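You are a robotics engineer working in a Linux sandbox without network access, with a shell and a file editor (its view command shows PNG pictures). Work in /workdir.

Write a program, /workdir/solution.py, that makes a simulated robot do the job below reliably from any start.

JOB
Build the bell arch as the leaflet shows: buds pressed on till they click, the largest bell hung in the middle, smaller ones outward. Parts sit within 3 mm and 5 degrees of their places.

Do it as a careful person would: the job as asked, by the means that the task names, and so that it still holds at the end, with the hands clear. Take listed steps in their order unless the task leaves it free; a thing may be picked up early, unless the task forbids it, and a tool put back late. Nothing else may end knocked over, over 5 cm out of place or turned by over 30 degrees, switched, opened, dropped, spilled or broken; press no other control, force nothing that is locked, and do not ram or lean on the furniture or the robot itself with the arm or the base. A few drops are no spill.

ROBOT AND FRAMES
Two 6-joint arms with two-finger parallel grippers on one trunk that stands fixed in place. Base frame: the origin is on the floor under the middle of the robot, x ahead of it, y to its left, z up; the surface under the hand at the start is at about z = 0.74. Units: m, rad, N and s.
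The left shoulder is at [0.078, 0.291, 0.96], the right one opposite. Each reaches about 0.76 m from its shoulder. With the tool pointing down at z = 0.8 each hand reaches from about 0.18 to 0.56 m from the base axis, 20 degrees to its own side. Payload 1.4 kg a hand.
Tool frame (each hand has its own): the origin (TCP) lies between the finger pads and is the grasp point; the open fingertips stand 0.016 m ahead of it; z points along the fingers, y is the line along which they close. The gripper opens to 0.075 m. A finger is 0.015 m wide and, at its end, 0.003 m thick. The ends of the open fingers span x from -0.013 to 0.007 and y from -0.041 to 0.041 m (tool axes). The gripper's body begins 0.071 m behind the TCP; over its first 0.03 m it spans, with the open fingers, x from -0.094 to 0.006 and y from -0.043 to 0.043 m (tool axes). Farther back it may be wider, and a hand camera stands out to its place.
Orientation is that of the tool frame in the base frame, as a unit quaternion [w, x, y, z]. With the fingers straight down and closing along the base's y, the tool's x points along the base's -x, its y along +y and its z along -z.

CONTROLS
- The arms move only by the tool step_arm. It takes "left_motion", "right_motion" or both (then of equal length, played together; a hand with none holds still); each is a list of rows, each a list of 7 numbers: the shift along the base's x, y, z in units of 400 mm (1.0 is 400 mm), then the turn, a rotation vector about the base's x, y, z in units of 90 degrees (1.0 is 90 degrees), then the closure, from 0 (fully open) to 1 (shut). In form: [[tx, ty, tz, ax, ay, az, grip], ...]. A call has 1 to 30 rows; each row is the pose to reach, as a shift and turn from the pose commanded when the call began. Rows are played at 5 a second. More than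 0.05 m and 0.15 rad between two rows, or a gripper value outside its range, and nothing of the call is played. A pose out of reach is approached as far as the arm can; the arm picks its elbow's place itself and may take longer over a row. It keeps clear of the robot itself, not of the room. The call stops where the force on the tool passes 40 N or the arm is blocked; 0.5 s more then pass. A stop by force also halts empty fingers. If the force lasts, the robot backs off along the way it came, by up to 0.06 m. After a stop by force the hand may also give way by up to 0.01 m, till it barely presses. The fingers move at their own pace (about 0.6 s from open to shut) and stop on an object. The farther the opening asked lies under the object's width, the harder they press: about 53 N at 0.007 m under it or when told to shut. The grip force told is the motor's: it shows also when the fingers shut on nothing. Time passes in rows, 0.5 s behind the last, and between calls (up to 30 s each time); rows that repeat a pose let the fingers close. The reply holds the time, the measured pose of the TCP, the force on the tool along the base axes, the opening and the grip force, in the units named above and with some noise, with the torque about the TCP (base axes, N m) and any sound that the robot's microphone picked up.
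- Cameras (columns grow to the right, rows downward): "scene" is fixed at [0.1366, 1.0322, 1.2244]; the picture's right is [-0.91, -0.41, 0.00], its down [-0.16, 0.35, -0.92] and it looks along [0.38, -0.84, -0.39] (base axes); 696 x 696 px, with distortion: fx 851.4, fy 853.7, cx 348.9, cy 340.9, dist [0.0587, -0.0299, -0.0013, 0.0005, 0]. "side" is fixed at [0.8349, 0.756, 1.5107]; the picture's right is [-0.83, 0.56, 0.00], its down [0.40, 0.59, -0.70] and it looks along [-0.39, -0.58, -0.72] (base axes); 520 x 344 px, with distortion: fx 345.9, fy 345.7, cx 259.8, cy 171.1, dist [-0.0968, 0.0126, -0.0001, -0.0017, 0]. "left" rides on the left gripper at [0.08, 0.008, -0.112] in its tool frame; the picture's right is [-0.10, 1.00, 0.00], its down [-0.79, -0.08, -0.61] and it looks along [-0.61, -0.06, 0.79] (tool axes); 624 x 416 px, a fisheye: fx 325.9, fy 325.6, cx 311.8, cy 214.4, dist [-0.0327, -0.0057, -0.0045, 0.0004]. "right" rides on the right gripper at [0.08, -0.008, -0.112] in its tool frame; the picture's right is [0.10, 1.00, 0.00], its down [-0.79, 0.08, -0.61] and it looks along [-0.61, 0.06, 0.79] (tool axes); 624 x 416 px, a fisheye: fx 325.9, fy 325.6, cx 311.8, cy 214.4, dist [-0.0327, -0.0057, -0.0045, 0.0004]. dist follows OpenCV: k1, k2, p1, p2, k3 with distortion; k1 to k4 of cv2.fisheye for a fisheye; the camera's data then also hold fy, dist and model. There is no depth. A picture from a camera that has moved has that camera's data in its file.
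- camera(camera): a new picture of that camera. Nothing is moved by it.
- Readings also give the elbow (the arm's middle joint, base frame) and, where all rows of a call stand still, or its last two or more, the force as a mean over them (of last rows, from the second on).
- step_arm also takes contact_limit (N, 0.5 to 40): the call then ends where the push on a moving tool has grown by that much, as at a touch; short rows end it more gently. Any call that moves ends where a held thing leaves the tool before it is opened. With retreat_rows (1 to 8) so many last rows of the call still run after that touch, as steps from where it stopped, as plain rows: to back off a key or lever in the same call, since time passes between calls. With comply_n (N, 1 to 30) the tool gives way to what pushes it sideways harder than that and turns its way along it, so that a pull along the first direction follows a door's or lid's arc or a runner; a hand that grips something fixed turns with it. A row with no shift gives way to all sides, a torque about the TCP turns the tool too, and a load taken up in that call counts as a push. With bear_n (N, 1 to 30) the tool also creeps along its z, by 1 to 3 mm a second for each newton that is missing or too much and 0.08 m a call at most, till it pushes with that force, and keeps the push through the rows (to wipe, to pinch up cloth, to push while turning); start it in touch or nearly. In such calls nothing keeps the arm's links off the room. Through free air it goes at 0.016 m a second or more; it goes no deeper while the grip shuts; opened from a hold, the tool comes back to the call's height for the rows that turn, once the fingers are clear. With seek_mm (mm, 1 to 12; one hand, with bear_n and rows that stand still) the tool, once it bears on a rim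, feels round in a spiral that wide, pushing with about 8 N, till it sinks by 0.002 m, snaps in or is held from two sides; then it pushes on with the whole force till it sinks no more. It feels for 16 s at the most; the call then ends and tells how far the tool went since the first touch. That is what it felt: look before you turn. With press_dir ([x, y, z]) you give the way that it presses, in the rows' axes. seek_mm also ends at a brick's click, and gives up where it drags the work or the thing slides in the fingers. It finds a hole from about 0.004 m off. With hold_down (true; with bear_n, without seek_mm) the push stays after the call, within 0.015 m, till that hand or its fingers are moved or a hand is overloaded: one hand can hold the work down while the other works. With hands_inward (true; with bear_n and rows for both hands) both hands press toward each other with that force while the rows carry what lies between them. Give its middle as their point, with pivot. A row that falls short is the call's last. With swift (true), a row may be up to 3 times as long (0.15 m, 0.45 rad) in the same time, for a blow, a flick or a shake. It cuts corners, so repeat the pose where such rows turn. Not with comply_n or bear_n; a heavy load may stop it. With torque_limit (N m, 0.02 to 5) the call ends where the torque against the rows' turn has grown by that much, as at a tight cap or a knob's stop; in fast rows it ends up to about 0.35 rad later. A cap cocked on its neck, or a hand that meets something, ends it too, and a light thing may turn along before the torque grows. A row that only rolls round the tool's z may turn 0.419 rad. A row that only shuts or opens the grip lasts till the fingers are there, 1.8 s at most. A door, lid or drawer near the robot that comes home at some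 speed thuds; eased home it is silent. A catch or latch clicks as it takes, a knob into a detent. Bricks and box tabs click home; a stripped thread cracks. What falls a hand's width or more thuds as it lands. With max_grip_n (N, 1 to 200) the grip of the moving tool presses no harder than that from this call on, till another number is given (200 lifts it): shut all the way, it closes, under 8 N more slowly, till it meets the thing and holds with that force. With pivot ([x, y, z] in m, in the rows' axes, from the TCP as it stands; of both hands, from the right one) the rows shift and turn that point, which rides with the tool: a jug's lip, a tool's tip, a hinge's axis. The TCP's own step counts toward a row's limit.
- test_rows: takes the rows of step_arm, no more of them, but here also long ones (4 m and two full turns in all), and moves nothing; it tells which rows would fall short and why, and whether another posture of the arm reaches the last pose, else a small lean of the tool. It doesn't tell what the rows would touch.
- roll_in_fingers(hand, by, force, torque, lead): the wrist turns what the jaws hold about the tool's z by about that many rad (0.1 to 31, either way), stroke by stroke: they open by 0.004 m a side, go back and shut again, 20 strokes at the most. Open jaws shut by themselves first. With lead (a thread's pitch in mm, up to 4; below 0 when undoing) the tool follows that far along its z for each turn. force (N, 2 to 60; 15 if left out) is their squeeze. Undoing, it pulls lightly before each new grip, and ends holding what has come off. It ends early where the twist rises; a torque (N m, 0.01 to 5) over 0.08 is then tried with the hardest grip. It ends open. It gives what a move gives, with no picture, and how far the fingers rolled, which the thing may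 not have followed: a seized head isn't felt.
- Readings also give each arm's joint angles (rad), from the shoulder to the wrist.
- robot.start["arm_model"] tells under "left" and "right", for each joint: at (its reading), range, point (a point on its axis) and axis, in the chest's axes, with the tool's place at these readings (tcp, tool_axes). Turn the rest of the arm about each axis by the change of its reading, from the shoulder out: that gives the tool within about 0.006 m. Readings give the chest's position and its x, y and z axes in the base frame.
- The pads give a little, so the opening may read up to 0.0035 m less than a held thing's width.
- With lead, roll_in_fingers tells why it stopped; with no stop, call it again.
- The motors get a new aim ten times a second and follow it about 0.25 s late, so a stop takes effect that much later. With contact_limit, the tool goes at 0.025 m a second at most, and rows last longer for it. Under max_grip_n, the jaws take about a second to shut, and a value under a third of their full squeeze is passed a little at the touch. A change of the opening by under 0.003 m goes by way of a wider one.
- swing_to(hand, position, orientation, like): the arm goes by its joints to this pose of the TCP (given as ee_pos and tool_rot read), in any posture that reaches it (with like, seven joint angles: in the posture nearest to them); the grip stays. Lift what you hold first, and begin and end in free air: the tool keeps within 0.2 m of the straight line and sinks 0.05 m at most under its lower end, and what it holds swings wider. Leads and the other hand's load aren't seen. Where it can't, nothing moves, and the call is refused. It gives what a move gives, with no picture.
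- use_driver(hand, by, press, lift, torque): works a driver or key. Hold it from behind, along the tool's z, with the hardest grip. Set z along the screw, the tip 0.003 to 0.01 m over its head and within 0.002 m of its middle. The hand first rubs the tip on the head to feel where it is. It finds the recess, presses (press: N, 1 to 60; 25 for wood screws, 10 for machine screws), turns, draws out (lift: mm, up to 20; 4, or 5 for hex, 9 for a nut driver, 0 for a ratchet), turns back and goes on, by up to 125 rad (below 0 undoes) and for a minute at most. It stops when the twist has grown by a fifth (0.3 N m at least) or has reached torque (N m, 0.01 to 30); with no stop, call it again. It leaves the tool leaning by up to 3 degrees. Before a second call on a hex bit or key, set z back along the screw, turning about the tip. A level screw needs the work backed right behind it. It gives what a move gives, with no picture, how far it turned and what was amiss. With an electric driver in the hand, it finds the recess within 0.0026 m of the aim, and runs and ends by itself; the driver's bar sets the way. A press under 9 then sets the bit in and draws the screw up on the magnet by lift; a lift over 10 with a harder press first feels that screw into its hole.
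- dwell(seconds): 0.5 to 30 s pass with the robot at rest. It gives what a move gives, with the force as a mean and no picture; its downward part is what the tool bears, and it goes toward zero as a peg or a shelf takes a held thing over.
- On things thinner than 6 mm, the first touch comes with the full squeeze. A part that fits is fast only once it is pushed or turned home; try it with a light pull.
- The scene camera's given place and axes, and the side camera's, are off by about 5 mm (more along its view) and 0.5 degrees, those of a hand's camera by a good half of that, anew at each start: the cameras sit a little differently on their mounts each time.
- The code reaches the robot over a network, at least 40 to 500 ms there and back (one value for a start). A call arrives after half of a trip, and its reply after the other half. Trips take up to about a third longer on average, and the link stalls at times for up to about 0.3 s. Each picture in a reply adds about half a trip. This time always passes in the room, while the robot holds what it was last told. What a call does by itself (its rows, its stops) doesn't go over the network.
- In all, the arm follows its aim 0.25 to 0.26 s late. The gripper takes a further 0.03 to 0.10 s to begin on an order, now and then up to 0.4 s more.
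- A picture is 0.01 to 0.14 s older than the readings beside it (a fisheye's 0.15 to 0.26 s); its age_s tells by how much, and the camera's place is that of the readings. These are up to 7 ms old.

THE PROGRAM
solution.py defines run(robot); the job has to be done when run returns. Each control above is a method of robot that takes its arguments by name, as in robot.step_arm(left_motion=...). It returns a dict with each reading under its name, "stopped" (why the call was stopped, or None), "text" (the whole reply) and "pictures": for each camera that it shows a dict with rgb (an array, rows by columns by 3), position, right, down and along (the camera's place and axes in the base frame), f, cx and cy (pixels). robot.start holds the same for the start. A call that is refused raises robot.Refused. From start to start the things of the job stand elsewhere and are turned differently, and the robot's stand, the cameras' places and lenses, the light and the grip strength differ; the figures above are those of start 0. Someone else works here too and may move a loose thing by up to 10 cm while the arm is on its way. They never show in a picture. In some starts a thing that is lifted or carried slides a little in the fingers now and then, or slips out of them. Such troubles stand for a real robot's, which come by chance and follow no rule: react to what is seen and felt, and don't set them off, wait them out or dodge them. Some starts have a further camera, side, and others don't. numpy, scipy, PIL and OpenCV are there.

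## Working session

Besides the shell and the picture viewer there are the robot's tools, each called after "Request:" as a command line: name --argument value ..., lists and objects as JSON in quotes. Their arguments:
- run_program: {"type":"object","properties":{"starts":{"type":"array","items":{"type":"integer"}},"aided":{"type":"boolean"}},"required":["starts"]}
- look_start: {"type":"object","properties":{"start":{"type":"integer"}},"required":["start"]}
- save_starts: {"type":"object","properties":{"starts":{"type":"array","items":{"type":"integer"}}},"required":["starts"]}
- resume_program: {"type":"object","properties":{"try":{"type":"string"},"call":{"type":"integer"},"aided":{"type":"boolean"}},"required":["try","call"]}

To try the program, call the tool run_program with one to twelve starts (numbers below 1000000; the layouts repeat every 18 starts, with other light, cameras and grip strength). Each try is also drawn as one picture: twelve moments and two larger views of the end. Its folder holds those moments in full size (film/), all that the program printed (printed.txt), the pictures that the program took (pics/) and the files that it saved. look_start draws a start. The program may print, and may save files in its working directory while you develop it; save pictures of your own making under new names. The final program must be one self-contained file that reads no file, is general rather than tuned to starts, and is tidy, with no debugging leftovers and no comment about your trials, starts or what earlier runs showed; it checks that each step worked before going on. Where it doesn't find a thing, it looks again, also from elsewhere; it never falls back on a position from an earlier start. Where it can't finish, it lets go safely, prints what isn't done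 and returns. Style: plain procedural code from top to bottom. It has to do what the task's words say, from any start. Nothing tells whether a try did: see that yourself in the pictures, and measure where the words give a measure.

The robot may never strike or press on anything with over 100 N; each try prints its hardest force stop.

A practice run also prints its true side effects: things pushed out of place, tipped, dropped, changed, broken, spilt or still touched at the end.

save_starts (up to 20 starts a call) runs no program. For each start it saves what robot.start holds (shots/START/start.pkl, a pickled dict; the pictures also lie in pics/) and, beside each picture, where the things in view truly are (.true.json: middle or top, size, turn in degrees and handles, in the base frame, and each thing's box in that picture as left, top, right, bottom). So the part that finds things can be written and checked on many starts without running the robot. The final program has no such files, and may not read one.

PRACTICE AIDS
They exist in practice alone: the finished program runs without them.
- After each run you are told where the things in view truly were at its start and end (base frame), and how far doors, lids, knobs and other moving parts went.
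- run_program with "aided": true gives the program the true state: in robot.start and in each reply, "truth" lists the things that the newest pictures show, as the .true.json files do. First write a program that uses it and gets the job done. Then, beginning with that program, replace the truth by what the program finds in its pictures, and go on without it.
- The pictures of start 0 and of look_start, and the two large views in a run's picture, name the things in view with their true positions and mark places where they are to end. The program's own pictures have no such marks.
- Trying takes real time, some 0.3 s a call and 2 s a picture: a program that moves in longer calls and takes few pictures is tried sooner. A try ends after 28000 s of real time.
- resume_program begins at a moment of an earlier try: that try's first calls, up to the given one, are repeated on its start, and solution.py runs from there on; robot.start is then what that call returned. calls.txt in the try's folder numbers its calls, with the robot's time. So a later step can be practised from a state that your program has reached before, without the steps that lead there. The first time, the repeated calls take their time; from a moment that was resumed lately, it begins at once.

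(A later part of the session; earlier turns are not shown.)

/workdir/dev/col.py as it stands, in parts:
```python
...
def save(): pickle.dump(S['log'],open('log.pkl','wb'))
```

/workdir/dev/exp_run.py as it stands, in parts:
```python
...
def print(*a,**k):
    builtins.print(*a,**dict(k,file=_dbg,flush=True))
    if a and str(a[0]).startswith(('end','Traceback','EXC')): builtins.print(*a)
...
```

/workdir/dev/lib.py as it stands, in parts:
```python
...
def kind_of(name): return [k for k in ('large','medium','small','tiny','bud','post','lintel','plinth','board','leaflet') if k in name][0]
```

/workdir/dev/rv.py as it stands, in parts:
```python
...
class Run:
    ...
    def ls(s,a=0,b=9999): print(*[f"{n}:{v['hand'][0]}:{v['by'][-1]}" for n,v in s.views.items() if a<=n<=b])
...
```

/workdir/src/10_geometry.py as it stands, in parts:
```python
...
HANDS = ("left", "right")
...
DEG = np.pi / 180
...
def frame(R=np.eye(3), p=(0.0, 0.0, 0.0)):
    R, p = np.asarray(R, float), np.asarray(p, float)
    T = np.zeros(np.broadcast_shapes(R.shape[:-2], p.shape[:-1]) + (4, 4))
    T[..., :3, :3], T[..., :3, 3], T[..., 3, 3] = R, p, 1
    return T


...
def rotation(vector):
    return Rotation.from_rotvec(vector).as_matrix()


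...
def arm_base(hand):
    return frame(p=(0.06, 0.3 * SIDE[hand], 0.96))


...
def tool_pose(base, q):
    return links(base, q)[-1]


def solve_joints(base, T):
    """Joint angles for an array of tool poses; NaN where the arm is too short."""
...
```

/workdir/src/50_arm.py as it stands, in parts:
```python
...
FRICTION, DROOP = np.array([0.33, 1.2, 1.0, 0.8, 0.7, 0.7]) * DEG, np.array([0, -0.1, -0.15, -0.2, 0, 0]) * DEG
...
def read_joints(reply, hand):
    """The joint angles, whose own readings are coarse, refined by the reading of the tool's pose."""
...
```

```bash
cd /workdir && echo == 32; grep -v -E "^  (home|down|lower)" runs/012_start32/dbg.txt | cut -c1-105 | head -120
```

```text
== 32
found [('lea', 0), ('pli', 57), ('lin', 57), ('pos', 63), ('pos', 62), ('bud', 58), ('tin', 59), ('sma', 
#28 t48 r110 post rest left pin 20 p0.0 m0.5 from [443. 311. 839.]
  take [ 0.3 -0.   0.6] 8.7 0.57
#48 t93 r164 post rest right pin 20 p0.0 m0.5 from [472. -59. 839.]
  take [-1.1 -0.2 -0.8] 8.7 0.56
#68 t123 r210 small rest left ring 30 p0.0 m0.5 from [482.  45. 770.]
  take [-0.3  0.7 -1.9] 21.3 0.67
#88 t160 tow -1 [-69.4   9.3   0. ] from [591. 157. 757.] 178 0.9
  hitch 1.48 left 34.881546511983196
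  take [-2.6 -0.6 -6.5] 14.3 0.58
  drawn [ 2.7  1.2  7.5  0.4 -0.8  0.1] [-5.4 -2.3 -0.8] 0.0143
  plinth [0.64, 0.64, 0.64, 0.64, 0.64, 0.64, 0.14]
#116 t201 tow 1 [-69.8   5.6   0. ] from [553. 166. 758.] -171 0.0
  hitch 1.39 right 34.00000000000001
  take [-1.6  0.3 -5.4] 14.3 0.6
  drawn [ 3.9  4.   3.4  0.8 -1.   0. ] [-1.4 -0.9 -8.5] 0.0143
  plinth [0.6, 0.6, 0.6, 0.6, 0.6, 0.6, 0.23]
#144 t253 tow -1 [-37.6   4.6   0. ] from [510. 168. 758.] 178 0.0
  hitch 1.47 left 34.00000000000001
  take [ 0.3 -1.3 -4.3] 14.3 0.56
  drawn [ 3.3  2.1  5.   0.5 -1.   0.3] [-4.3 -2.1 -5.9] 0.0143
  plinth [0.69, 0.69, 0.69, 0.69, 0.69, 0.69, 0.25]
#171 t292 tow 1 [-25.6   6.3   0. ] from [490. 168. 758.] -176 0.0
  hitch 1.39 right 34.00000000000001
  take [-1.9  0.2 -4.9] 14.3 0.63
  drawn [ 2.   4.4  2.2  1.  -0.3  0.4] [-0.2 -1.3 -8.9] 0.0143
  plinth [0.64, 0.64, 0.64, 0.64, 0.64, 0.64, 0.64]
#199 t342 r516 post goal -1 left pin 20 p0.0 m0.1 from [510. 503. 841.]
  take [ 0.2 -0.6  1. ] 8.7 0.57
  check post 0.59 203 [ 0.  -0.5  1. ] [-0.1  0.3  0. ]
#227 t383 r573 post goal 1 right pin 20 p0.0 m0.1 from [ 426. -155.  841.]
  take [-0.9 -0.2  0.4] 8.7 0.64
  check post 0.62 202 [-0.5 -0.8  2. ] [-0.2 -0.1 -0. ]
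#295 t483 r727 lintel goal 0 left hooks 16 p0.0 m0.1 from [325. 144. 774.]
  take [ 0.1 -0.1 -0.6] 46.5 0.61
  check lintel 0.53 776 [-0.2  0.4 -0.7] [ 0.1 -0.2  0.1]
#324 t530 r787 bud goal 1 right base 30 p0.0 m0.2 from [ 466. -251.  772.]
  take [-1.8  0.2 -1.3] 20.4 0.73
  check bud 0.53 82 [ 0.5 -0.4  0.7] [ 0.1 -0.   0. ]
no move bud
  LOSE #362-367 bud [623. 506. 758.] [615. 502. 766.]
#367 t604 r900 bud rest left side 128 p0.0 m1.3 from [615. 502. 766.]
  take [-1.2  0.5 -0.3] 20.4 0.37
  LOSE #390-394 bud [477. 505. 770.] [476. 511. 773.]
#394 t660 r971 bud goal -1 left base 30 p0.0 m0.2 from [476. 511. 773.]
  take [ 0.9  0.5 -1.1] 20.4 0.75
  check bud 0.64 80 [ 0.1 -0.8  0.9] [-0.1  0.  -0. ]
#422 t704 r1034 large goal 0 left ring 20 p0.0 m0.2 from [463. 588. 774.]
  take [0.3 0.1 1.8] 21.6 0.54
  hang [-1.3 -0.6  2.8]
  check large 0.0 0 [0. 0. 0.] [0. 0. 0.]
  check large 0.62 56 [ 0.1 -0.9  0.2] [ 0.1 -0.3  0. ]
#452 t756 r1103 medium rest left ring 40 p11.200000000000001 m0.6 from [385. 388. 770.]
  take [-3.2 -0.9 -2.1] 21.3 0.8
#471 t787 r1146 medium goal -1 left ring 20 p0.0 m0.4 from [348. 324. 773.]
  take [-0.6 -0.3  0.4] 21.3 0.69
  hang [-0.7  1.2  2.3]
  check medium 0.73 19 [-0.8  1.  -0.5] [-0.8 -0.4  6. ]
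  check medium 0.71 44 [ 3.6 -0.9 -0.2] [-0.4  1.9  0. ]
#499 t839 r1219 medium rest right ring 30 p0.0 m0.7 from [ 622. -233.  773.]
  take [1.3 0.5 2.2] 21.3 0.67
#523 t884 r1275 medium goal 1 left ring 30 p12.0 m0.5 from [ 425. -158.  775.]
  take [-0.1  1.5 -0. ] 21.3 0.73
  hang [-0.9 -0.2  4.1]
  check medium 0.63 33 [ 1.2 -0.3 -1.4] [0.1 4.7 3.5]
#555 t942 r1347 small goal -2 left ring 30 p0.0 m0.4 from [504. -96. 771.]
  take [-1.3  1.8 -1.5] 21.3 0.72
  hang [0.4 2.3 1.8]
  check small 0.5 14 [-1.  -0.5 -0.2] [ 1.2 -1.2 -0.4]
  check small 0.38 9 [-0.5 -0.2 -0.2] [ 0.7 -0.7 -0. ]
  check small 0.79 13 [ 0.8 -0.6  0.6] [1.3 0.2 0. ]
  check small 0.51 94 [ 0.  -0.1  0.1] [ 1.2 -0.9 -0.8]
#593 t1025 r1444 small goal 2 left ring 20 p0.0 m0.4 from [388. 511. 770.]
  take [-0.3 -0.1  1. ] 21.3 0.71
  hang [-2.5  1.2  4.3]
  check small 0.59 38 [ 2.5 -0.9 -2.7] [1.9 9.6 3.9]
#623 t1078 r1507 tiny goal -3 left ring 20 p0.0 m0.4 from [366. -75. 768.]
  take [-0.4  1.9 -0.8] 21.3 0.69
  hang [-1.8  0.6  3.7]
  check tiny 0.71 46 [ 0.4 -0.8 -1.2] [4.1 1.4 4.9]
#659 t1139 r1583 tiny rest right ring 20 p0.0 m0.8 from [ 524. -211.  769.]
  take [-0.2 -1.5  1.4] 21.3 0.75
#679 t1179 r1625 tiny goal 3 left ring 20 p0.0 m0.5 from [466. -95. 770.]
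  take [ 2.1 -2.4 -1.6] 21.3 0.68
  failed 0.0 ['snap', 'thud']
  LOSE #705-709 tiny [ 494.  391. 1051.] [533. 428. 767.]
#711 t1254 r1723 tiny rest left rim 0 p0.0 m1.9 from [533. 428. 767.]
  take [-6.2 -2.2 -4.5] 21.6 0.62
#738 t1327 r1806 tiny rest left skirt 79 p24.0 m1.1 from [392. 445. 766.]
  take [-0.   1.8 -5.3] 22.4 0.71
  failed 0.0 ['snap', 'thud']
  LOSE #757-761 tiny [413. 445. 830.] [407. 440. 766.]
#761 t1379 r1880 tiny rest left skirt 100 p0.0 m1.5 from [407. 440. 766.]
  take [-0.   3.2 -1.9] 20.7 0.68
#785 t1435 r1956 tiny rest left skirt 72 p18.0 m1.1 from [398. 450. 766.]
  take [ 3.3  3.  -2. ] 22.7 0.65
  failed 0.0 ['snap', 'thud']
  LOSE #803-807 tiny [383. 444. 792.] [391. 450. 766.]
#807 t1481 r2015 tiny rest left skirt 72 p18.0 m1.1 from [391. 450. 766.]
  take [ 2.6  1.1 -2.2] 22.4 0.66
#833 t1541 r2091 tiny goal 3 left ring 20 p0.0 m0.4 from [355.  21. 776.]
#835 t1546 r2096 tiny goal 3 left ring 20 p0.0 m0.4 from [351.  23. 766.]
  take [-0.2 -0.2 -0.6] 21.3 0.67
  hang [-1.1 -1.   4.2]
  check tiny 0.62 45 [ 0.7  0.5 -1.6] [-2.8  5.7 11.9]
#862 upright
  crest 1.1550011493692547 left [-0.1  0.5 -0.9] 0.0015
  lean 0.45 [-1.3 -0.5 -0.3] 0.27628735911126817
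  pinched 0.0078 [ 5.4 -0.4 -0.4]
  lean 0.33 [-1.2  1.1 -0.8] 0.30699893432478476
  lean 0.57 [-2.2 -0.7 -0.4] 0.18900508044225425
  crest 1.1357429854050456 left [-0.1  0.5 -0.9] 0.0035
  lean 0.42 [-2.5 -1.1  1.6] 0.2728303195071678
  pinched 0.0081 [-1.2  1.2 -0.9]
  lean 0.37 [1.5 1.3 0.9] 0.30309714500401524
  lean 0.53 [-1.2  0.2 -0.9] 0.19323722161988588
  crest 1.1262747392344492 left [-0.1  0.5 -0.9] 0.0055
  lean 0.35 [-1.2 -0.6  0.3] 0.2736563800614261
  pinched 0.0078 [ 0.1  1.1 -0.2]
  lean 0.37 [3.  1.5 0.4] 0.302216824333615
```

```bash
cd /workdir/dev && cat > t74.py <<'E'
from rv import *
def mv(R,a,b):
    for n in range(a,b+1):
        name,kw,r=R.calls[n]
        if name!='step_arm': print(n,name,[(kind_of(t['name']),[round(v*1000) for v in t['centre']],t.get('tilt')) for t in r.get('truth',[]) if KIND in t['name']]); continue
        h='left' if 'left_motion' in kw else 'right'; m=np.array(kw[h+'_motion'])
        print(n,h[0],len(m),(np.array(r[h+'_ee_pos'])*1000).round(),'F',np.round(r[h+'_ft_force']),'w',round(r[h+'_gripper_width']*1000,1),r[h+'_gripper_force'],(r['stopped'] or '')[:90],r.get('heard',''),[k[:60] for k in r if ' hand ' in k] or '')
if __name__=='__main__':
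  for spec in sys.argv[1:]:
    run,KIND,a,b=spec.split(':'); print('==',spec); mv(Run(run),int(a),int(b))
E
python t74.py 012_start18:large:213:221 012_start22:bud:189:195 012_start20:medium:398:408 012_start20:small:488:494 012_start32:tiny:692:703 012_start32:tiny:748:755 012_start32:tiny:795:801
```

```text
== 012_start18:large:213:221
213 l 2 [442. 576. 822.] F [-3. -1. -0.] w 22.7 0.1   
214 l 2 [442. 576. 822.] F [-4. -2.  0.] w 21.4 15.6   
215 l 2 [442. 576. 822.] F [-4. -2. -0.] w 21.4 16.2   
216 l 6 [441. 574. 851.] F [-1. -0. -4.] w 21.4 16.0   
217 camera [('large', [443, 563, 816], 1)]
218 l 30 [373. 328. 978.] F [1. 0. 2.] w 21.4 15.7   
219 l 14 [392. 176. 935.] F [ 3.  0. -0.] w 0.0 40.8 stopped in row 11 (left hand): the held thing left the tool; the commanded pose is now the thud 
220 l 2 [390. 176. 934.] F [ 3. -1.  1.] w 0.0 40.9   
221 l 2 [390. 176. 934.] F [ 2. -0.  2.] w 30.1 0.1   
== 012_start22:bud:189:195
189 l 3 [ 312. -193.  787.] F [0. 1. 2.] w 39.6 0.1   
190 l 2 [ 312. -194.  787.] F [ 0. -2.  2.] w 20.4 59.0   
191 l 2 [ 312. -193.  787.] F [ 1. -2.  1.] w 20.4 59.4   
192 l 6 [ 314. -189.  813.] F [-1. -0. -4.] w 20.4 58.6   
193 camera [('bud', [381, 373, 778], 0), ('bud', [319, -178, 803], 1)]
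194 l 25 [398. -88. 921.] F [-2.  3.  0.] w 0.0 45.5 stopped in row 9 (left hand): the held thing left the tool; the commanded pose is now the   
195 l 2 [395. -95. 916.] F [-2.  2.  1.] w 0.0 45.3   
== 012_start20:medium:398:408
398 r 3 [ 498. -194.  808.] F [-5. -1.  0.] w 40.7 0.1   
399 r 3 [ 498. -196.  807.] F [ 0. -0.  2.] w 40.7 0.2   
400 r 3 [ 496. -196.  806.] F [-0. -1.  2.] w 40.7 0.0   
401 r 3 [ 492. -196.  803.] F [-0. -1.  0.] w 40.7 0.0   
402 r 2 [ 493. -196.  803.] F [-4. -1.  0.] w 28.9 0.1   
403 r 2 [ 493. -196.  804.] F [-2.  0. -0.] w 21.1 15.6   
404 r 2 [ 493. -195.  804.] F [-3. -1.  1.] w 21.1 16.3   
405 r 6 [ 497. -195.  833.] F [ 2.  0. -3.] w 21.1 16.2   
406 camera [('medium', [498, -191, 814], 0), ('medium', [470, 246, 905], 1)]
407 r 30 [ 452. -135.  872.] F [-3. -1. -0.] w 1.1 0.0 stopped in row 11 (right hand): the held thing left the tool; the commanded pose is now th  
408 r 2 [ 454. -137.  871.] F [-4. -1. -0.] w 1.1 0.0   
== 012_start20:small:488:494
488 l 3 [285. 518. 803.] F [-0. -2. -0.] w 41.1 0.2   
489 l 2 [285. 518. 802.] F [-1. -2. -1.] w 21.5 16.0   
490 l 2 [285. 518. 803.] F [-0. -1.  1.] w 21.5 16.5   
491 l 6 [289. 519. 843.] F [-1.  1. -4.] w 21.5 15.9   
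492 camera [('small', [290, 512, 822], 1), ('small', [274, -12, 783], 0)]
493 l 30 [ 498.  369. 1017.] F [ 2. -0. -1.] w 0.0 13.6 stopped in row 30 (left hand): the held thing left the tool; the commanded pose is now the thud 
494 l 2 [ 498.  371. 1018.] F [ 2. -0.  0.] w 0.0 13.8   
== 012_start32:tiny:692:703
692 l 3 [460. -96. 783.] F [ 4. -4.  1.] w 41.2 0.1   
693 l 3 [ 467. -104.  807.] F [-6.  5.  0.] w 41.2 0.0   
694 l 3 [460. -97. 787.] F [ 3. -4.  1.] w 41.2 0.0   
695 l 3 [462. -99. 800.] F [ 1. -3.  0.] w 41.2 0.1   
696 l 2 [462. -98. 799.] F [-1.  2. -1.] w 21.6 16.5   
697 l 2 [462. -98. 799.] F [-0. -0.  0.] w 21.3 16.7   
698 l 6 [461. -97. 836.] F [-6.  5. -1.] w 21.3 16.3   
699 camera [('tiny', [492, 298, 910], 1), ('tiny', [464, -93, 818], 1)]
700 l 30 [ 317.  179. 1010.] F [-1.  1. -4.] w 21.3 16.2   
701 l 30 [ 446.  426. 1096.] F [-6.  0. -4.] w 20.7 16.6   
702 l 23 [ 488.  374. 1075.] F [7. 0. 4.] w 7.8 0.0 stopped in row 5 (left hand): the held thing left the tool; the commanded pose is now the  thud 
703 l 2 [ 485.  381. 1076.] F [ 7. -1.  3.] w 0.0 0.1   
== 012_start32:tiny:748:755
748 l 3 [392. 445. 778.] F [2. 5. 9.] w 42.0 0.0   
749 l 2 [391. 446. 777.] F [2. 4. 5.] w 26.6 0.1   
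750 l 2 [391. 447. 776.] F [1. 4. 4.] w 22.4 16.1   
751 l 2 [391. 447. 776.] F [2. 4. 5.] w 22.4 17.0   
752 l 6 [383. 450. 803.] F [ 4.  4. -2.] w 22.4 16.5   
753 camera [('tiny', [493, 298, 910], 1), ('tiny', [393, 456, 790], 101)]
754 l 30 [403. 445. 836.] F [-3. -3.  0.] w 10.4 0.0 stopped in row 24 (left hand): the held thing left the tool; the commanded pose is now the  
755 l 2 [401. 445. 835.] F [-2. -2.  0.] w 0.0 20.2   
== 012_start32:tiny:795:801
795 l 3 [394. 452. 774.] F [1. 3. 5.] w 41.7 0.2   
796 l 2 [392. 451. 774.] F [0. 1. 4.] w 23.8 0.1   
797 l 2 [392. 451. 774.] F [-1.  1.  5.] w 22.7 16.1   
798 l 2 [392. 451. 774.] F [-2.  2.  4.] w 22.7 16.0   
799 l 6 [380. 451. 799.] F [-1. -1. -0.] w 0.0 15.9 stopped in row 6 (left hand): the held thing left the tool; the commanded pose is now the   
800 camera [('tiny', [493, 298, 910], 1), ('tiny', [391, 459, 765], 104)]
801 l 2 [380. 451. 799.] F [-1. -2.  0.] w 0.0 15.9   
```

```bash
cd /workdir/dev && python - <<'E'
from t74 import *
import t74
R=Run('012_start20'); R.ls(257,281); t74.KIND='large'; mv(R,268,281)
R.ls(665,770); t74.KIND='tiny'; mv(R,678,700)
for n,(name,kw,r) in R.calls.items():
    if r.get('stopped') and 'force' in r['stopped']: print('FORCE',n); mv(R,n-4,n+1)
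E
echo; grep -B8 -A8 failed ../runs/012_start25/dbg.txt | cut -c1-110
```

```text
257:l:put_in 260:l:take 263:l:take 272:l:do_move 275:l:set_down 281:l:set_down
268 l 3 [452. 692. 768.] F [-0.  0.  2.] w 60.7 0.1   
269 l 2 [452. 692. 767.] F [0. 0. 0.] w 40.3 16.1   
270 l 2 [452. 692. 767.] F [0. 1. 2.] w 40.3 16.3   
271 l 6 [435. 689. 792.] F [ 4.  3. -3.] w 40.3 16.2   
272 camera [('large', [441, 695, 774], 108)]
273 l 2 [433. 687. 790.] F [ 2.  1. -2.] w 40.3 16.6   
274 l 4 [451. 692. 793.] F [-5. -3.  0.] w 40.3 16.4   
275 camera [('large', [455, 702, 778], 106)]
276 l 4 [453. 691. 776.] F [-6. -4.  1.] w 40.3 15.8   
277 l 3 [452. 694. 776.] F [-2. -2.  1.] w 40.3 16.0   
278 l 4 [452. 693. 767.] F [-3. -2.  2.] w 40.3 16.2   
279 l 2 [453. 695. 769.] F [-2. -2.  0.] w 61.4 0.0   
280 l 5 [444. 664. 799.] F [ 4.  4. -2.] w 61.4 0.0   
281 camera [('large', [457, 704, 752], 107)]
665:r:set_down 668:l:take 671:l:take 681:l:do_move 688:l:line_up 692:l:set_down 699:l:set_down 701:l:look_at 703:l:take 706:l:take 718:l:do_move 720:l:set_down 726:l:set_down 728:l:take 730:l:take 736:l:do_move 744:l:line_up 748:l:line_up 753:l:line_up 767:l:hang 770:l:put_in
678 l 2 [ 411. -131.  802.] F [-2.  1.  1.] w 21.5 16.4   
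679 l 2 [ 411. -131.  802.] F [-1.  0.  1.] w 21.5 15.9   
680 l 6 [ 412. -130.  829.] F [ 0. -2. -3.] w 21.5 16.2   
681 camera [('tiny', [460, 331, 908], 2), ('tiny', [412, -122, 805], 1)]
682 l 30 [ 590.   85. 1112.] F [-7.  4. -6.] w 21.5 16.3   
683 l 13 [530.  79. 942.] F [0. 0. 1.] w 21.5 16.3   
684 l 3 [525.  83. 932.] F [ 4. -1. -0.] w 21.5 16.2   
685 l 3 [526.  83. 942.] F [3. 0. 1.] w 21.5 15.9   
686 l 3 [528.  81. 933.] F [ 3. -0.  0.] w 21.5 16.4   
687 l 3 [531.  79. 952.] F [-5.  3. -1.] w 21.5 15.7   
688 camera [('tiny', [458, 331, 909], 0), ('tiny', [524, 85, 932], 11)]
689 l 2 [530.  79. 952.] F [-3.  2. -1.] w 21.5 16.0   
690 l 30 [ 602.   46. 1071.] F [-1.  0.  1.] w 21.5 15.9   
691 l 17 [ 409. -130.  827.] F [1. 0. 2.] w 21.5 16.5   
692 camera [('tiny', [461, 331, 908], 1), ('tiny', [413, -120, 806], 2)]
693 l 4 [ 412. -132.  813.] F [-3.  3. -0.] w 21.5 16.3   
694 l 3 [ 409. -126.  802.] F [-2.  2. -0.] w 21.5 16.0   
695 l 3 [ 413. -134.  814.] F [-2.  0. -0.] w 21.5 16.3   
696 l 5 [ 411. -130.  801.] F [-1. -0.  3.] w 21.5 15.9   
697 l 2 [ 412. -130.  801.] F [0. 1. 1.] w 41.4 0.0   
698 l 5 [ 387. -128.  832.] F [ 5. -6. -1.] w 41.4 0.1   
699 camera [('tiny', [461, 331, 908], 1), ('tiny', [411, -122, 780], 0)]
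700 l 21 [353. 187. 863.] F [-4.  0. -0.] w 75.1 0.0   
FORCE 227
223 camera [('tiny', [289, -66, 780], 0), ('tiny', [355, -210, 780], 0)]
224 l 3 [329. 183. 777.] F [-0.  4.  9.] w 20.7 54.2   
225 l 3 [329. 184. 778.] F [-0.  1.  1.] w 20.7 54.2   
226 l 4 [329. 184. 775.] F [-9.  8. 32.] w 20.7 54.2   
227 l 2 [333. 184. 777.] F [-1. -1.  4.] w 26.3 0.0 stopped in row 2 (left hand): the force on the tool passed its limit at 40 N (the readings  
228 l 2 [333. 185. 778.] F [-1. -0.  2.] w 40.0 0.0   

  down 0.2
  check lintel 0.58 661 [ 0.3 -0.4 -0.6] [ 0.1 -0.6  0.2]
#372 t567 r829 bud goal -1 left base 30 p0.0 m0.2 from [445. -69. 770.]
  take [0.4 0.  0.1] 20.9 0.7
  lower 0 0 True [-1.3  4.4 11.5] [-5.5  3.  -1.3] ['pop']
  check bud 0.57 91 [ 1.  -0.5  0.7] [ 0.4 -1.   0. ]
#415 t627 r926 bud goal 1 left base 40 p0.0 m0.3 from [ 495. -126.  778.]
  take [-0.  -0.6  1.2] 20.2 0.81
  failed 0.0202 ['pop', 'snap']
#445 t679 r997 bud goal 1 left base 30 p0.0 m0.3 from [ 494. -125.  778.]
  take [-1.5  1.6  0.7] 20.5 0.78
  lower 0 0 True [-0.   0.3  5.9] [-4.1  1.9 -1.2] []
  check bud 0.54 85 [ 0.4 -0.3  0.3] [ 0.2 -0.2  0. ]
#474 t724 r1062 large goal 0 left ring 30 p0.0 m0.2 from [290. 473. 776.]
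  take [ 0.6 -1.   0.1] 21.6 0.75
  hang [ 1.1 -0.4  5.9]
  check large 0.64 153 [0.7 0.  0. ] [-0.5 -0.7  2.5]
```

```bash
cd /workdir/dev && cat > t75.py <<'E'
from rv import *
def track(R):
    """true commanded joints by integrating rows; returns per call (hand, cmd rows, read)"""
    st=R.L[0][2]; C={h:tool_pose(arm_base(h),read_joints(st,h)) for h in HANDS}; rd={h:read_joints(st,h) for h in HANDS}; out={}
    for n,(name,kw,r) in R.calls.items():
        if name!='step_arm': continue
        h='left' if 'left_motion' in kw else 'right'; m=np.array(kw[h+'_motion'])
        T=frame(rotation(m[:,3:6]*np.pi/2)@C[h][:3,:3],C[h][:3,3]+0.4*m[:,:3]); q=read_joints(r,h); q0=solve_joints(arm_base(h),C[h])
        whole=not r['stopped'] and not any(' hand ' in k for k in r)
        C[h]=T[-1] if whole else tool_pose(arm_base(h),q)
        out[n]=(h,q0,solve_joints(arm_base(h),T),rd[h],q,whole); rd[h]=q
    return out
if __name__=='__main__':
  np.set_printoptions(precision=1,suppress=True,sign=' ')
  for spec in sys.argv[1:]:
    run,a,b=spec.split(':'); R=Run(run); o=track(R); print(spec)
    for n in range(int(a),int(b)+1):
        if n in o:
            h,c0,c,r0,r,w=o[n]; print(n,len(c),'read',r[1:4]/DEG,'dcmd',(c[-1]-c0)[:5]/DEG,'dread',(r-r0)[:5]/DEG,'lag',(c[-1]-r)[:5]/DEG)
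        elif n in R.views:
            arm=R.views[n]['state']['arms'][R.views[n]['hand']]; print(n,'believed lag',(arm.command-arm.read)[:5]/DEG)
E
python t75.py 012_start20:680:692 012_start32:680:699 012_start20:210:228
```

```text
012_start20:680:692
680 6 read [ 59.2  51.7  48.9] dcmd [ 0.1 -4.6 -3.6  5.3 -0. ] dread [ 0.1 -1.  -4.3  5.7  0.1] lag [ 0.5  1.6 -5.4  3.7 -0.5]
681 believed lag [ 0.3 -2.5 -1.   1.1  0.6]
682 30 read [ 32.   49.7  45.7] dcmd [ 28.9 -26.7   1.8  -4.6  -4.2] dread [ 29.7 -27.2  -2.   -3.2  -2.7] lag [-0.3  2.1 -1.6  2.3 -2. ]
683 13 read [ 58.7  25.   79.3] dcmd [-1.5  nan  nan  nan -9.4] dread [ -1.   26.7 -24.7  33.6 -10.6] lag [-0.8  nan  nan  nan -0.8]
684 3 read [ 59.   26.3  79.8] dcmd [ 0.   nan  nan  nan  1.5] dread [-0.   0.3  1.3  0.5  0.3] lag [-0.7  nan  nan  nan  0.3]
685 3 read [ 58.8  24.6  80.8] dcmd [ -0.  nan  nan  nan   0.] dread [-0.  -0.2 -1.7  1.   0.2] lag [-0.7  nan  nan  nan  0.1]
686 3 read [ 59.2  25.9  79.3] dcmd [ 0.   nan  nan  nan -1.5] dread [-0.   0.4  1.3 -1.5 -0.4] lag [-0.7  nan  nan  nan -1. ]
687 3 read [ 58.2  23.7  79.9] dcmd [ -0.  nan  nan  nan   0.] dread [ 0.  -1.  -2.2  0.6 -0.2] lag [-0.7  nan  nan  nan -0.9]
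688 believed lag [-0.6  1.3 -0.8  0.8 -0.5]
689 2 read [ 58.3  23.5  80.3] dcmd [ -0.  nan  nan  nan   0.] dread [-0.   0.1 -0.2  0.4 -0.1] lag [-0.7  nan  nan  nan -0.8]
690 30 read [ 40.5  43.2  46.4] dcmd [-1.5  nan  nan  nan 11.5] dread [ -2.  -17.7  19.7 -33.9  10.9] lag [-0.1  2.9 -0.8  0.1 -0.3]
691 17 read [ 56.7  57.2  44.3] dcmd [-27.2  18.8   9.8   0.4   3. ] dread [-27.   16.2  14.   -2.1   2.7] lag [-0.3  5.6 -4.9  2.6 -0. ]
692 believed lag [-0.4  1.5 -0.1 -0.3  0.9]
012_start32:680:699
680 20 read [-10.7 103.   68.6] dcmd [-84.  -46.8  17.2  27.2  18.8] dread [-83.2 -47.8  14.6  28.   17.4] lag [-0.3 -0.8  1.2  0.6  0.7]
681 30 read [ 55.8  44.1  58.3] dcmd [-96.6  67.  -59.2 -10.5   4.6] dread [-96.4  65.3 -58.6 -11.7   4.3] lag [ 0.3  1.   0.2  0.5  0.6]
682 3 read [ 57.   42.7  58.9] dcmd [ 0.6  1.5 -2.   0.2  0.7] dread [ 0.5  1.3 -1.4  0.6  0.6] lag [ 0.5  1.2 -0.4  0.1  0.7]
683 believed lag [ 0.5  1.2 -0.  -0.5  0.7]
684 7 read [ 65.   39.   54.8] dcmd [ 0.7  8.8 -5.3 -4.7  0.1] dread [ 0.8  7.9 -3.7 -4.1  0.2] lag [ 0.4  2.1 -2.  -0.5  0.6]
685 3 read [ 65.1  41.4  53.3] dcmd [-0.  -1.1  4.  -1.5 -2.1] dread [ 0.   0.1  2.4 -1.5 -0.5] lag [ 0.4  0.8 -0.4 -0.5 -0.9]
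686 3 read [ 65.   40.6  53.3] dcmd [-0.   0.  -2.4  2.  -0.2] dread [ 0.  -0.1 -0.8 -0.  -0.4] lag [ 0.3  0.9 -2.   1.5 -0.8]
687 believed lag [ 0.4  0.7 -1.6  1.  -0.8]
688 3 read [ 70.   33.3  56. ] dcmd [-1.1  5.7 -6.9  2.5  2.4] dread [-0.4  5.  -7.3  2.7  0.7] lag [-0.4  1.6 -1.6  1.3  0.9]
689 3 read [ 70.2  34.7  55.6] dcmd [-0.  -0.5  2.7 -2.2  0. ] dread [-0.   0.2  1.4 -0.4  0.3] lag [-0.4  0.9 -0.3 -0.5  0.6]
690 3 read [ 70.2  32.9  56.1] dcmd [-0.   0.  -2.6  2.1 -1.6] dread [ 0.  -0.1 -1.8  0.5 -0.3] lag [-0.4  1.  -1.   1.  -0.6]
691 3 read [ 72.1  31.2  55.8] dcmd [ 1.1  3.2 -2.9  0.   1.5] dread [ 0.3  2.  -1.7 -0.4  0.3] lag [ 0.3  2.2 -2.3  1.4  0.6]
692 3 read [ 72.5  34.7  53.7] dcmd [ 0.  -0.9  3.8 -2.7 -0. ] dread [ 0.   0.4  3.5 -2.1  0. ] lag [ 0.3  0.8 -2.   0.7  0.6]
693 3 read [ 72.1  30.5  55.9] dcmd [-0.   0.  -3.   2.4 -1.5] dread [ 0.  -0.5 -4.3  2.2 -0.2] lag [ 0.3  1.3 -0.7  0.9 -0.7]
694 3 read [ 72.5  34.   54.3] dcmd [-0.  -0.   3.2 -2.4  0. ] dread [ 0.   0.4  3.5 -1.6 -0.2] lag [ 0.3  0.9 -1.   0.2 -0.5]
695 3 read [ 72.2  31.5  56.2] dcmd [-0.  -0.  -2.8  2.2  0. ] dread [-0.  -0.3 -2.4  1.9  0.1] lag [ 0.3  1.1 -1.4  0.4 -0.5]
696 2 read [ 72.4  31.3  56.6] dcmd [-0.   0.   0.1  0.  -0. ] dread [ 0.   0.2 -0.2  0.4 -0. ] lag [ 0.3  0.9 -1.1  0.1 -0.5]
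697 2 read [ 72.4  31.3  56.6] dcmd [-0.  0.  0.  0. -0.] dread [-0. -0.  0.  0.  0.] lag [ 0.3  0.9 -1.1  0.1 -0.5]
698 6 read [ 72.1  23.5  64.2] dcmd [  0.1   3.4 -13.9  11.8  -0. ] dread [ 0.  -0.3 -7.8  7.7 -0. ] lag [ 0.3  4.6 -7.1  4.2 -0.5]
699 believed lag [ 0.3  2.9 -2.7  1.8 -0.6]
012_start20:210:228
210 believed lag [-0.4  1.1  0.8 -1.5 -0.7]
211 3 read [  16.1  150.7   10.9] dcmd [-3.3  2.5  1.6 -6.6  3.4] dread [-3.3  2.6  1.6 -6.7  1.8] lag [-0.5  0.6  0.7 -1.2  0.9]
212 3 read [  18.1  151.5    7.8] dcmd [-1.6  3.   0.6 -4.4  0.2] dread [-1.2  2.   0.7 -3.1 -0.2] lag [-0.8  1.6  0.5 -2.5  1.2]
213 3 read [  17.9  151.5    7.4] dcmd [-1.  -1.1 -0.  -0.7  1.4] dread [-0.7 -0.2  0.1 -0.4  0.3] lag [-1.2  0.7  0.4 -2.8  2.4]
214 3 read [  17.8  151.5    7.2] dcmd [-0.6 -0.2 -0.  -0.5  0.9] dread [-0.5 -0.1 -0.  -0.2  0.2] lag [-1.2  0.6  0.4 -3.1  3.1]
215 3 read [  17.8  151.5    7.1] dcmd [ 0.2 -0.  -0.  -0.4  0.9] dread [-0.1 -0.   0.  -0.1  0.1] lag [-1.   0.6  0.4 -3.4  3.9]
216 3 read [  17.8  151.5    7.1] dcmd [-0.   0.  -0.  -0.4  0.9] dread [-0.1 -0.1 -0.  -0.   0.2] lag [-0.9  0.7  0.4 -3.8  4.7]
217 2 read [  17.7  151.7    7.4] dcmd [ 0.  -0.1 -0.   0.4 -0.4] dread [-0.2 -0.   0.2  0.3  0.5] lag [-0.7  0.6  0.2 -3.6  3.8]
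218 2 read [  17.7  151.7    7.4] dcmd [-0.  -0.  -0.   0.3 -0. ] dread [-0. -0.  0.  0. -0.] lag [-0.7  0.6  0.2 -3.3  3.8]
219 6 read [   5.5  152.6   16.8] dcmd [  1.6 -13.9   1.1  13.8  -0.1] dread [  0.4 -12.2   0.9   9.4   3.6] lag [ 0.6 -1.1  0.4  1.   0.1]
220 believed lag [ 0.8 -1.   0.5  1.8 -1.7]
221 30 read [ -7.1 141.6  27.1] dcmd [  0.4 -12.2 -13.   10.5 -27.3] dread [  0.3 -12.5 -11.1  10.3 -25.3] lag [ 0.6 -0.7 -1.5  1.3 -1.9]
222 20 read [ 15.1 152.1 -13.7] dcmd [-16.5  23.4  11.  -43.2   1.6] dread [-15.1  22.2  10.6 -40.7  -1. ] lag [-0.8  0.5 -1.1 -1.2  0.7]
223 believed lag [-0.8 -1.  -1.  -0.2  1.7]
224 3 read [ 19.  153.4 -20.7] dcmd [-2.3  4.7  2.8 -5.7  1.9] dread [-2.5  3.9  1.3 -7.   1. ] lag [-0.7  1.3  0.4  0.2  1.6]
225 3 read [ 18.8 153.4 -20.5] dcmd [ 0.  -2.6 -0.   1.8  0.8] dread [ 0.  -0.3 -0.   0.2  0.1] lag [-0.7 -1.   0.4  1.8  2.3]
226 4 read [ 19.4 153.5 -21.3] dcmd [-0.   5.8  0.  -4.4  1.1] dread [-0.1  0.7  0.1 -0.8  0.3] lag [-0.6  4.1  0.3 -1.9  3.1]
227 2 read [ 19.1 153.4 -22. ] dcmd [ 0.  -2.   0.   0.1 -0.3] dread [ 0.1 -0.3 -0.1 -0.7  0.3] lag [-0.7  2.5  0.5 -1.1  2.5]
228 2 read [ 19.1 153.4 -22. ] dcmd [-0.  0.  0.  0. -0.] dread [ 0.1 -0.   0.  -0.  -0.1] lag [-0.1  0.  -0.   0.   0.1]
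```

```bash
cd /workdir/dev && cat > t76.py <<'E'
from t75 import *
rows=[]
for s in (18,19,20,22,23,25,26,29,32,34,35):
    R=Run(f'012_start{s}'); o=track(R); prev={}
    for n,(h,c0,c,r0,r,w) in o.items():
        if not w or np.isnan(c0).any() or np.isnan(c).any(): prev.pop(h,None); continue
        dc=c[-1]-c0; dr=r-r0; last=prev.setdefault(h,np.zeros(6))
        if len(c)<=4 and np.abs(dc).max()<6*DEG:
            for j in range(5):
                if abs(dc[j])>0.3*DEG and last[j]*dc[j]<0: rows.append((s,h=='left',j,r[2]/DEG,abs(dc[j])/DEG,np.sign(dc[j])*(dc[j]-dr[j])/DEG,np.sign(dc[j])))
        way=(c[-1]-(c[-3] if len(c)>4 else c0)); prev[h]=np.where(np.abs(way)>0.3*DEG,np.sign(way),last)
    del R
rows=np.array(rows); np.save('../tmp/rev.npy',rows)
for j in range(5):
    a=rows[(rows[:,2]==j)&(rows[:,4]>1.6*FRICTION[j]/DEG)]
    print('J',j+1,'2F',round(2*FRICTION[j]/DEG,1),'by elbow',[(lo,len(b),*np.percentile(b[:,5],[10,50,90]).round(1).tolist()) for lo,hi in((0,35),(35,45),(45,60),(60,80),(80,110),(110,180)) for b in [a[(a[:,3]>=lo)&(a[:,3]<hi)]] if len(b)>2])
    print('    by start',[(int(s),np.median(b[:,5]).round(1).item()) for s in np.unique(a[:,0]) for b in [a[(a[:,0]==s)&(a[:,1]==1)&(a[:,3]>45)]] if len(b)>2])
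E
python t76.py
```

```text
J 1 2F 0.7 by elbow [(0, 4, 0.3, 0.7, 0.8), (35, 4, -0.0, 0.3, 0.8), (45, 16, 0.2, 0.7, 0.8), (60, 43, 0.2, 0.7, 1.0), (80, 105, 0.4, 0.7, 1.0), (110, 149, 0.2, 0.7, 1.0)]
    by start [(18, 0.6), (19, 1.0), (20, 0.7), (22, 0.6), (23, 0.8), (25, 0.7), (26, 0.6), (29, 0.8), (32, 0.7), (34, 0.8), (35, 0.7)]
J 2 2F 2.4 by elbow [(0, 4, 1.3, 1.8, 2.5), (35, 7, 0.3, 2.2, 2.6), (45, 25, 0.6, 1.0, 2.9), (60, 43, 0.5, 1.0, 2.7), (80, 94, 0.4, 2.2, 3.0), (110, 275, 1.0, 1.8, 2.5)]
    by start [(18, 2.0), (19, 1.8), (20, 1.6), (22, 2.2), (23, 0.8), (25, 2.3), (26, 1.7), (29, 2.2), (32, 1.4), (34, 1.7), (35, 1.8)]
J 3 2F 2.0 by elbow [(0, 19, -1.2, 0.7, 2.6), (35, 37, 0.4, 1.3, 3.0), (45, 103, 0.8, 1.7, 2.9), (60, 119, 1.2, 1.9, 2.7), (80, 152, 0.8, 1.9, 2.5), (110, 102, 0.4, 1.6, 2.1)]
    by start [(18, 1.8), (19, 1.7), (20, 1.7), (22, 1.9), (23, 1.7), (25, 1.8), (26, 1.5), (29, 1.8), (32, 1.9), (34, 1.7), (35, 1.7)]
J 4 2F 1.6 by elbow [(0, 21, 0.3, 1.4, 2.0), (35, 49, 1.1, 1.7, 2.4), (45, 127, 1.1, 1.8, 2.3), (60, 180, 1.2, 1.7, 2.3), (80, 267, 1.2, 1.8, 2.4), (110, 216, 0.7, 1.8, 2.4)]
    by start [(18, 1.9), (19, 1.7), (20, 1.7), (22, 1.6), (23, 1.9), (25, 1.7), (26, 1.7), (29, 1.6), (32, 1.9), (34, 1.7), (35, 2.0)]
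J 5 2F 1.4 by elbow [(0, 15, 1.3, 1.4, 1.9), (35, 33, 1.2, 1.4, 1.8), (45, 81, 1.2, 1.5, 1.8), (60, 145, 1.2, 1.5, 2.1), (80, 289, 1.1, 1.5, 2.0), (110, 347, 1.1, 1.5, 1.9)]
    by start [(18, 1.7), (19, 1.7), (20, 1.3), (22, 1.5), (23, 1.3), (25, 1.4), (26, 1.5), (29, 1.7), (32, 1.5), (34, 1.5), (35, 1.4)]
```

```bash
cd /workdir/dev && cat > t77.py <<'E'
from rv import *
for s in sys.argv[1:]:
    R=Run(s); print(s,end=': ')
    for n,(name,kw,r) in R.calls.items():
        if r.get('heard'):
            k=max(k for k in R.views if k<n); print(n,r['heard'],R.views[k]['by'][-2][:6],end=' | ')
    print()
E
python t77.py 012_start{18,19,20,22,23,25,26,29,32,34,35}; python - <<'E'
import sys; sys.path.insert(0,'/workdir/dev')
from t74 import *
import t74
R=Run('012_start25'); t74.KIND='bud'; R.ls(385,445); mv(R,392,415); mv(R,426,436)
E
```

```text
012_start18: 170 snap lower_ | 201 snap lower_ | 219 thud do_mov | 
012_start19: 237 snap lower_ | 266 snap lower_ | 558 pop, pop set_up | 
012_start20: 180 snap lower_ | 254 snap lower_ | 493 thud do_mov | 
012_start22: 234 snap lower_ | 311 snap lower_ | 
012_start23: 325 snap lower_ | 370 snap lower_ | 
012_start25: 395 snap lower_ | 408 pop lower_ | 412 snap lower_ | 471 snap lower_ | 728 pop, pop set_up | 
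012_start26: 195 snap lower_ | 243 snap lower_ | 
012_start29: 384 snap lower_ | 416 snap lower_ | 636 pop set_up | 652 pop set_up | 
012_start32: 359 snap lower_ | 419 snap lower_ | 702 thud do_mov | 878 pop set_up | 894 pop set_up | 
012_start34: 265 snap lower_ | 266 pop lower_ | 289 snap lower_ | 361 snap lower_ | 
012_start35: 177 snap lower_ | 207 snap lower_ | 
386:l:do_move 392:l:line_up 398:l:line_up 415:l:put_in 417:l:take 421:l:take 429:l:do_move 435:l:set_down 443:l:set_down 445:l:look_at
392 camera [('bud', [495, -124, 778], 0), ('bud', [516, 53, 987], 2)]
393 l 3 [519.  48. 986.] F [-4.  3. -1.] w 20.9 55.2   
394 l 4 [517.  50. 962.] F [-2.  2. -2.] w 20.9 54.6   
395 l 4 [520.  49. 961.] F [ 9. -4.  2.] w 20.9 54.8  snap 
396 l 3 [519.  50. 961.] F [10. -4.  2.] w 20.9 55.3   
397 l 3 [518.  50. 961.] F [ 4. -1. -5.] w 20.9 54.7   
398 camera [('bud', [495, -124, 778], 0), ('bud', [518, 48, 961], 1)]
399 l 3 [516.  52. 979.] F [-3.  3. -6.] w 20.9 54.7   
400 l 3 [516.  52. 979.] F [ 5. -0.  1.] w 20.9 54.9   
401 l 3 [516.  52. 979.] F [-2.  3. -4.] w 20.9 54.8   
402 l 3 [516.  52. 979.] F [ 5. -0.  2.] w 20.9 55.0   
403 l 3 [517.  52. 979.] F [ 8. -1.  4.] w 20.9 54.6   
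404 l 3 [517.  52. 979.] F [-0.  2. -3.] w 20.9 55.1   
405 l 3 [517.  52. 979.] F [-1.  1. -3.] w 20.9 54.9   
406 l 3 [517.  52. 979.] F [ 2.  1. -1.] w 20.9 54.7   
407 l 3 [517.  52. 978.] F [ 8. -1.  5.] w 20.9 55.4   
408 l 5 [517.  48. 969.] F [-7.  4. -3.] w 20.9 54.9  pop 
409 l 5 [520.  47. 969.] F [-5.  4. -0.] w 20.9 55.1   
410 l 5 [519.  46. 961.] F [-6.  3. -1.] w 20.9 54.9   
411 l 5 [520.  45. 960.] F [-1.  1.  2.] w 20.9 55.2   
412 l 5 [520.  45. 959.] F [-5.  3.  1.] w 20.9 54.7  snap 
413 l 2 [520.  45. 955.] F [ 2. -0.  2.] w 33.0 0.1   
414 l 3 [520.  59. 988.] F [-4.  1. -1.] w 33.0 0.2   
415 camera [('bud', [495, -124, 778], 0), ('bud', [515, 49, 961], 0)]
426 l 2 [ 496. -125.  780.] F [ 2. -2.  2.] w 20.2 54.9   
427 l 2 [ 496. -125.  780.] F [ 2. -2.  2.] w 20.2 55.1   
428 l 6 [ 492. -121.  802.] F [ 0. -0. -3.] w 20.2 54.9   
429 camera [('bud', [491, -119, 799], 2), ('bud', [515, 49, 961], 0)]
430 l 30 [ 387.  359. 1093.] F [3. 1. 2.] w 20.2 55.1   
431 l 11 [ 380.  359. 1092.] F [4. 2. 3.] w 20.2 55.0   ['left hand out of reach, approached as far as the arm can']
432 l 2 [ 379.  358. 1093.] F [4. 2. 3.] w 20.2 55.0   
433 l 30 [ 483. -126.  814.] F [0. 0. 0.] w 20.2 55.1   
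434 l 3 [ 486. -130.  809.] F [ 0. -1.  2.] w 20.2 54.7   
435 camera [('bud', [488, -127, 807], 1), ('bud', [515, 49, 961], 0)]
436 l 4 [ 492. -128.  788.] F [-6.  6.  0.] w 20.2 54.7   
```

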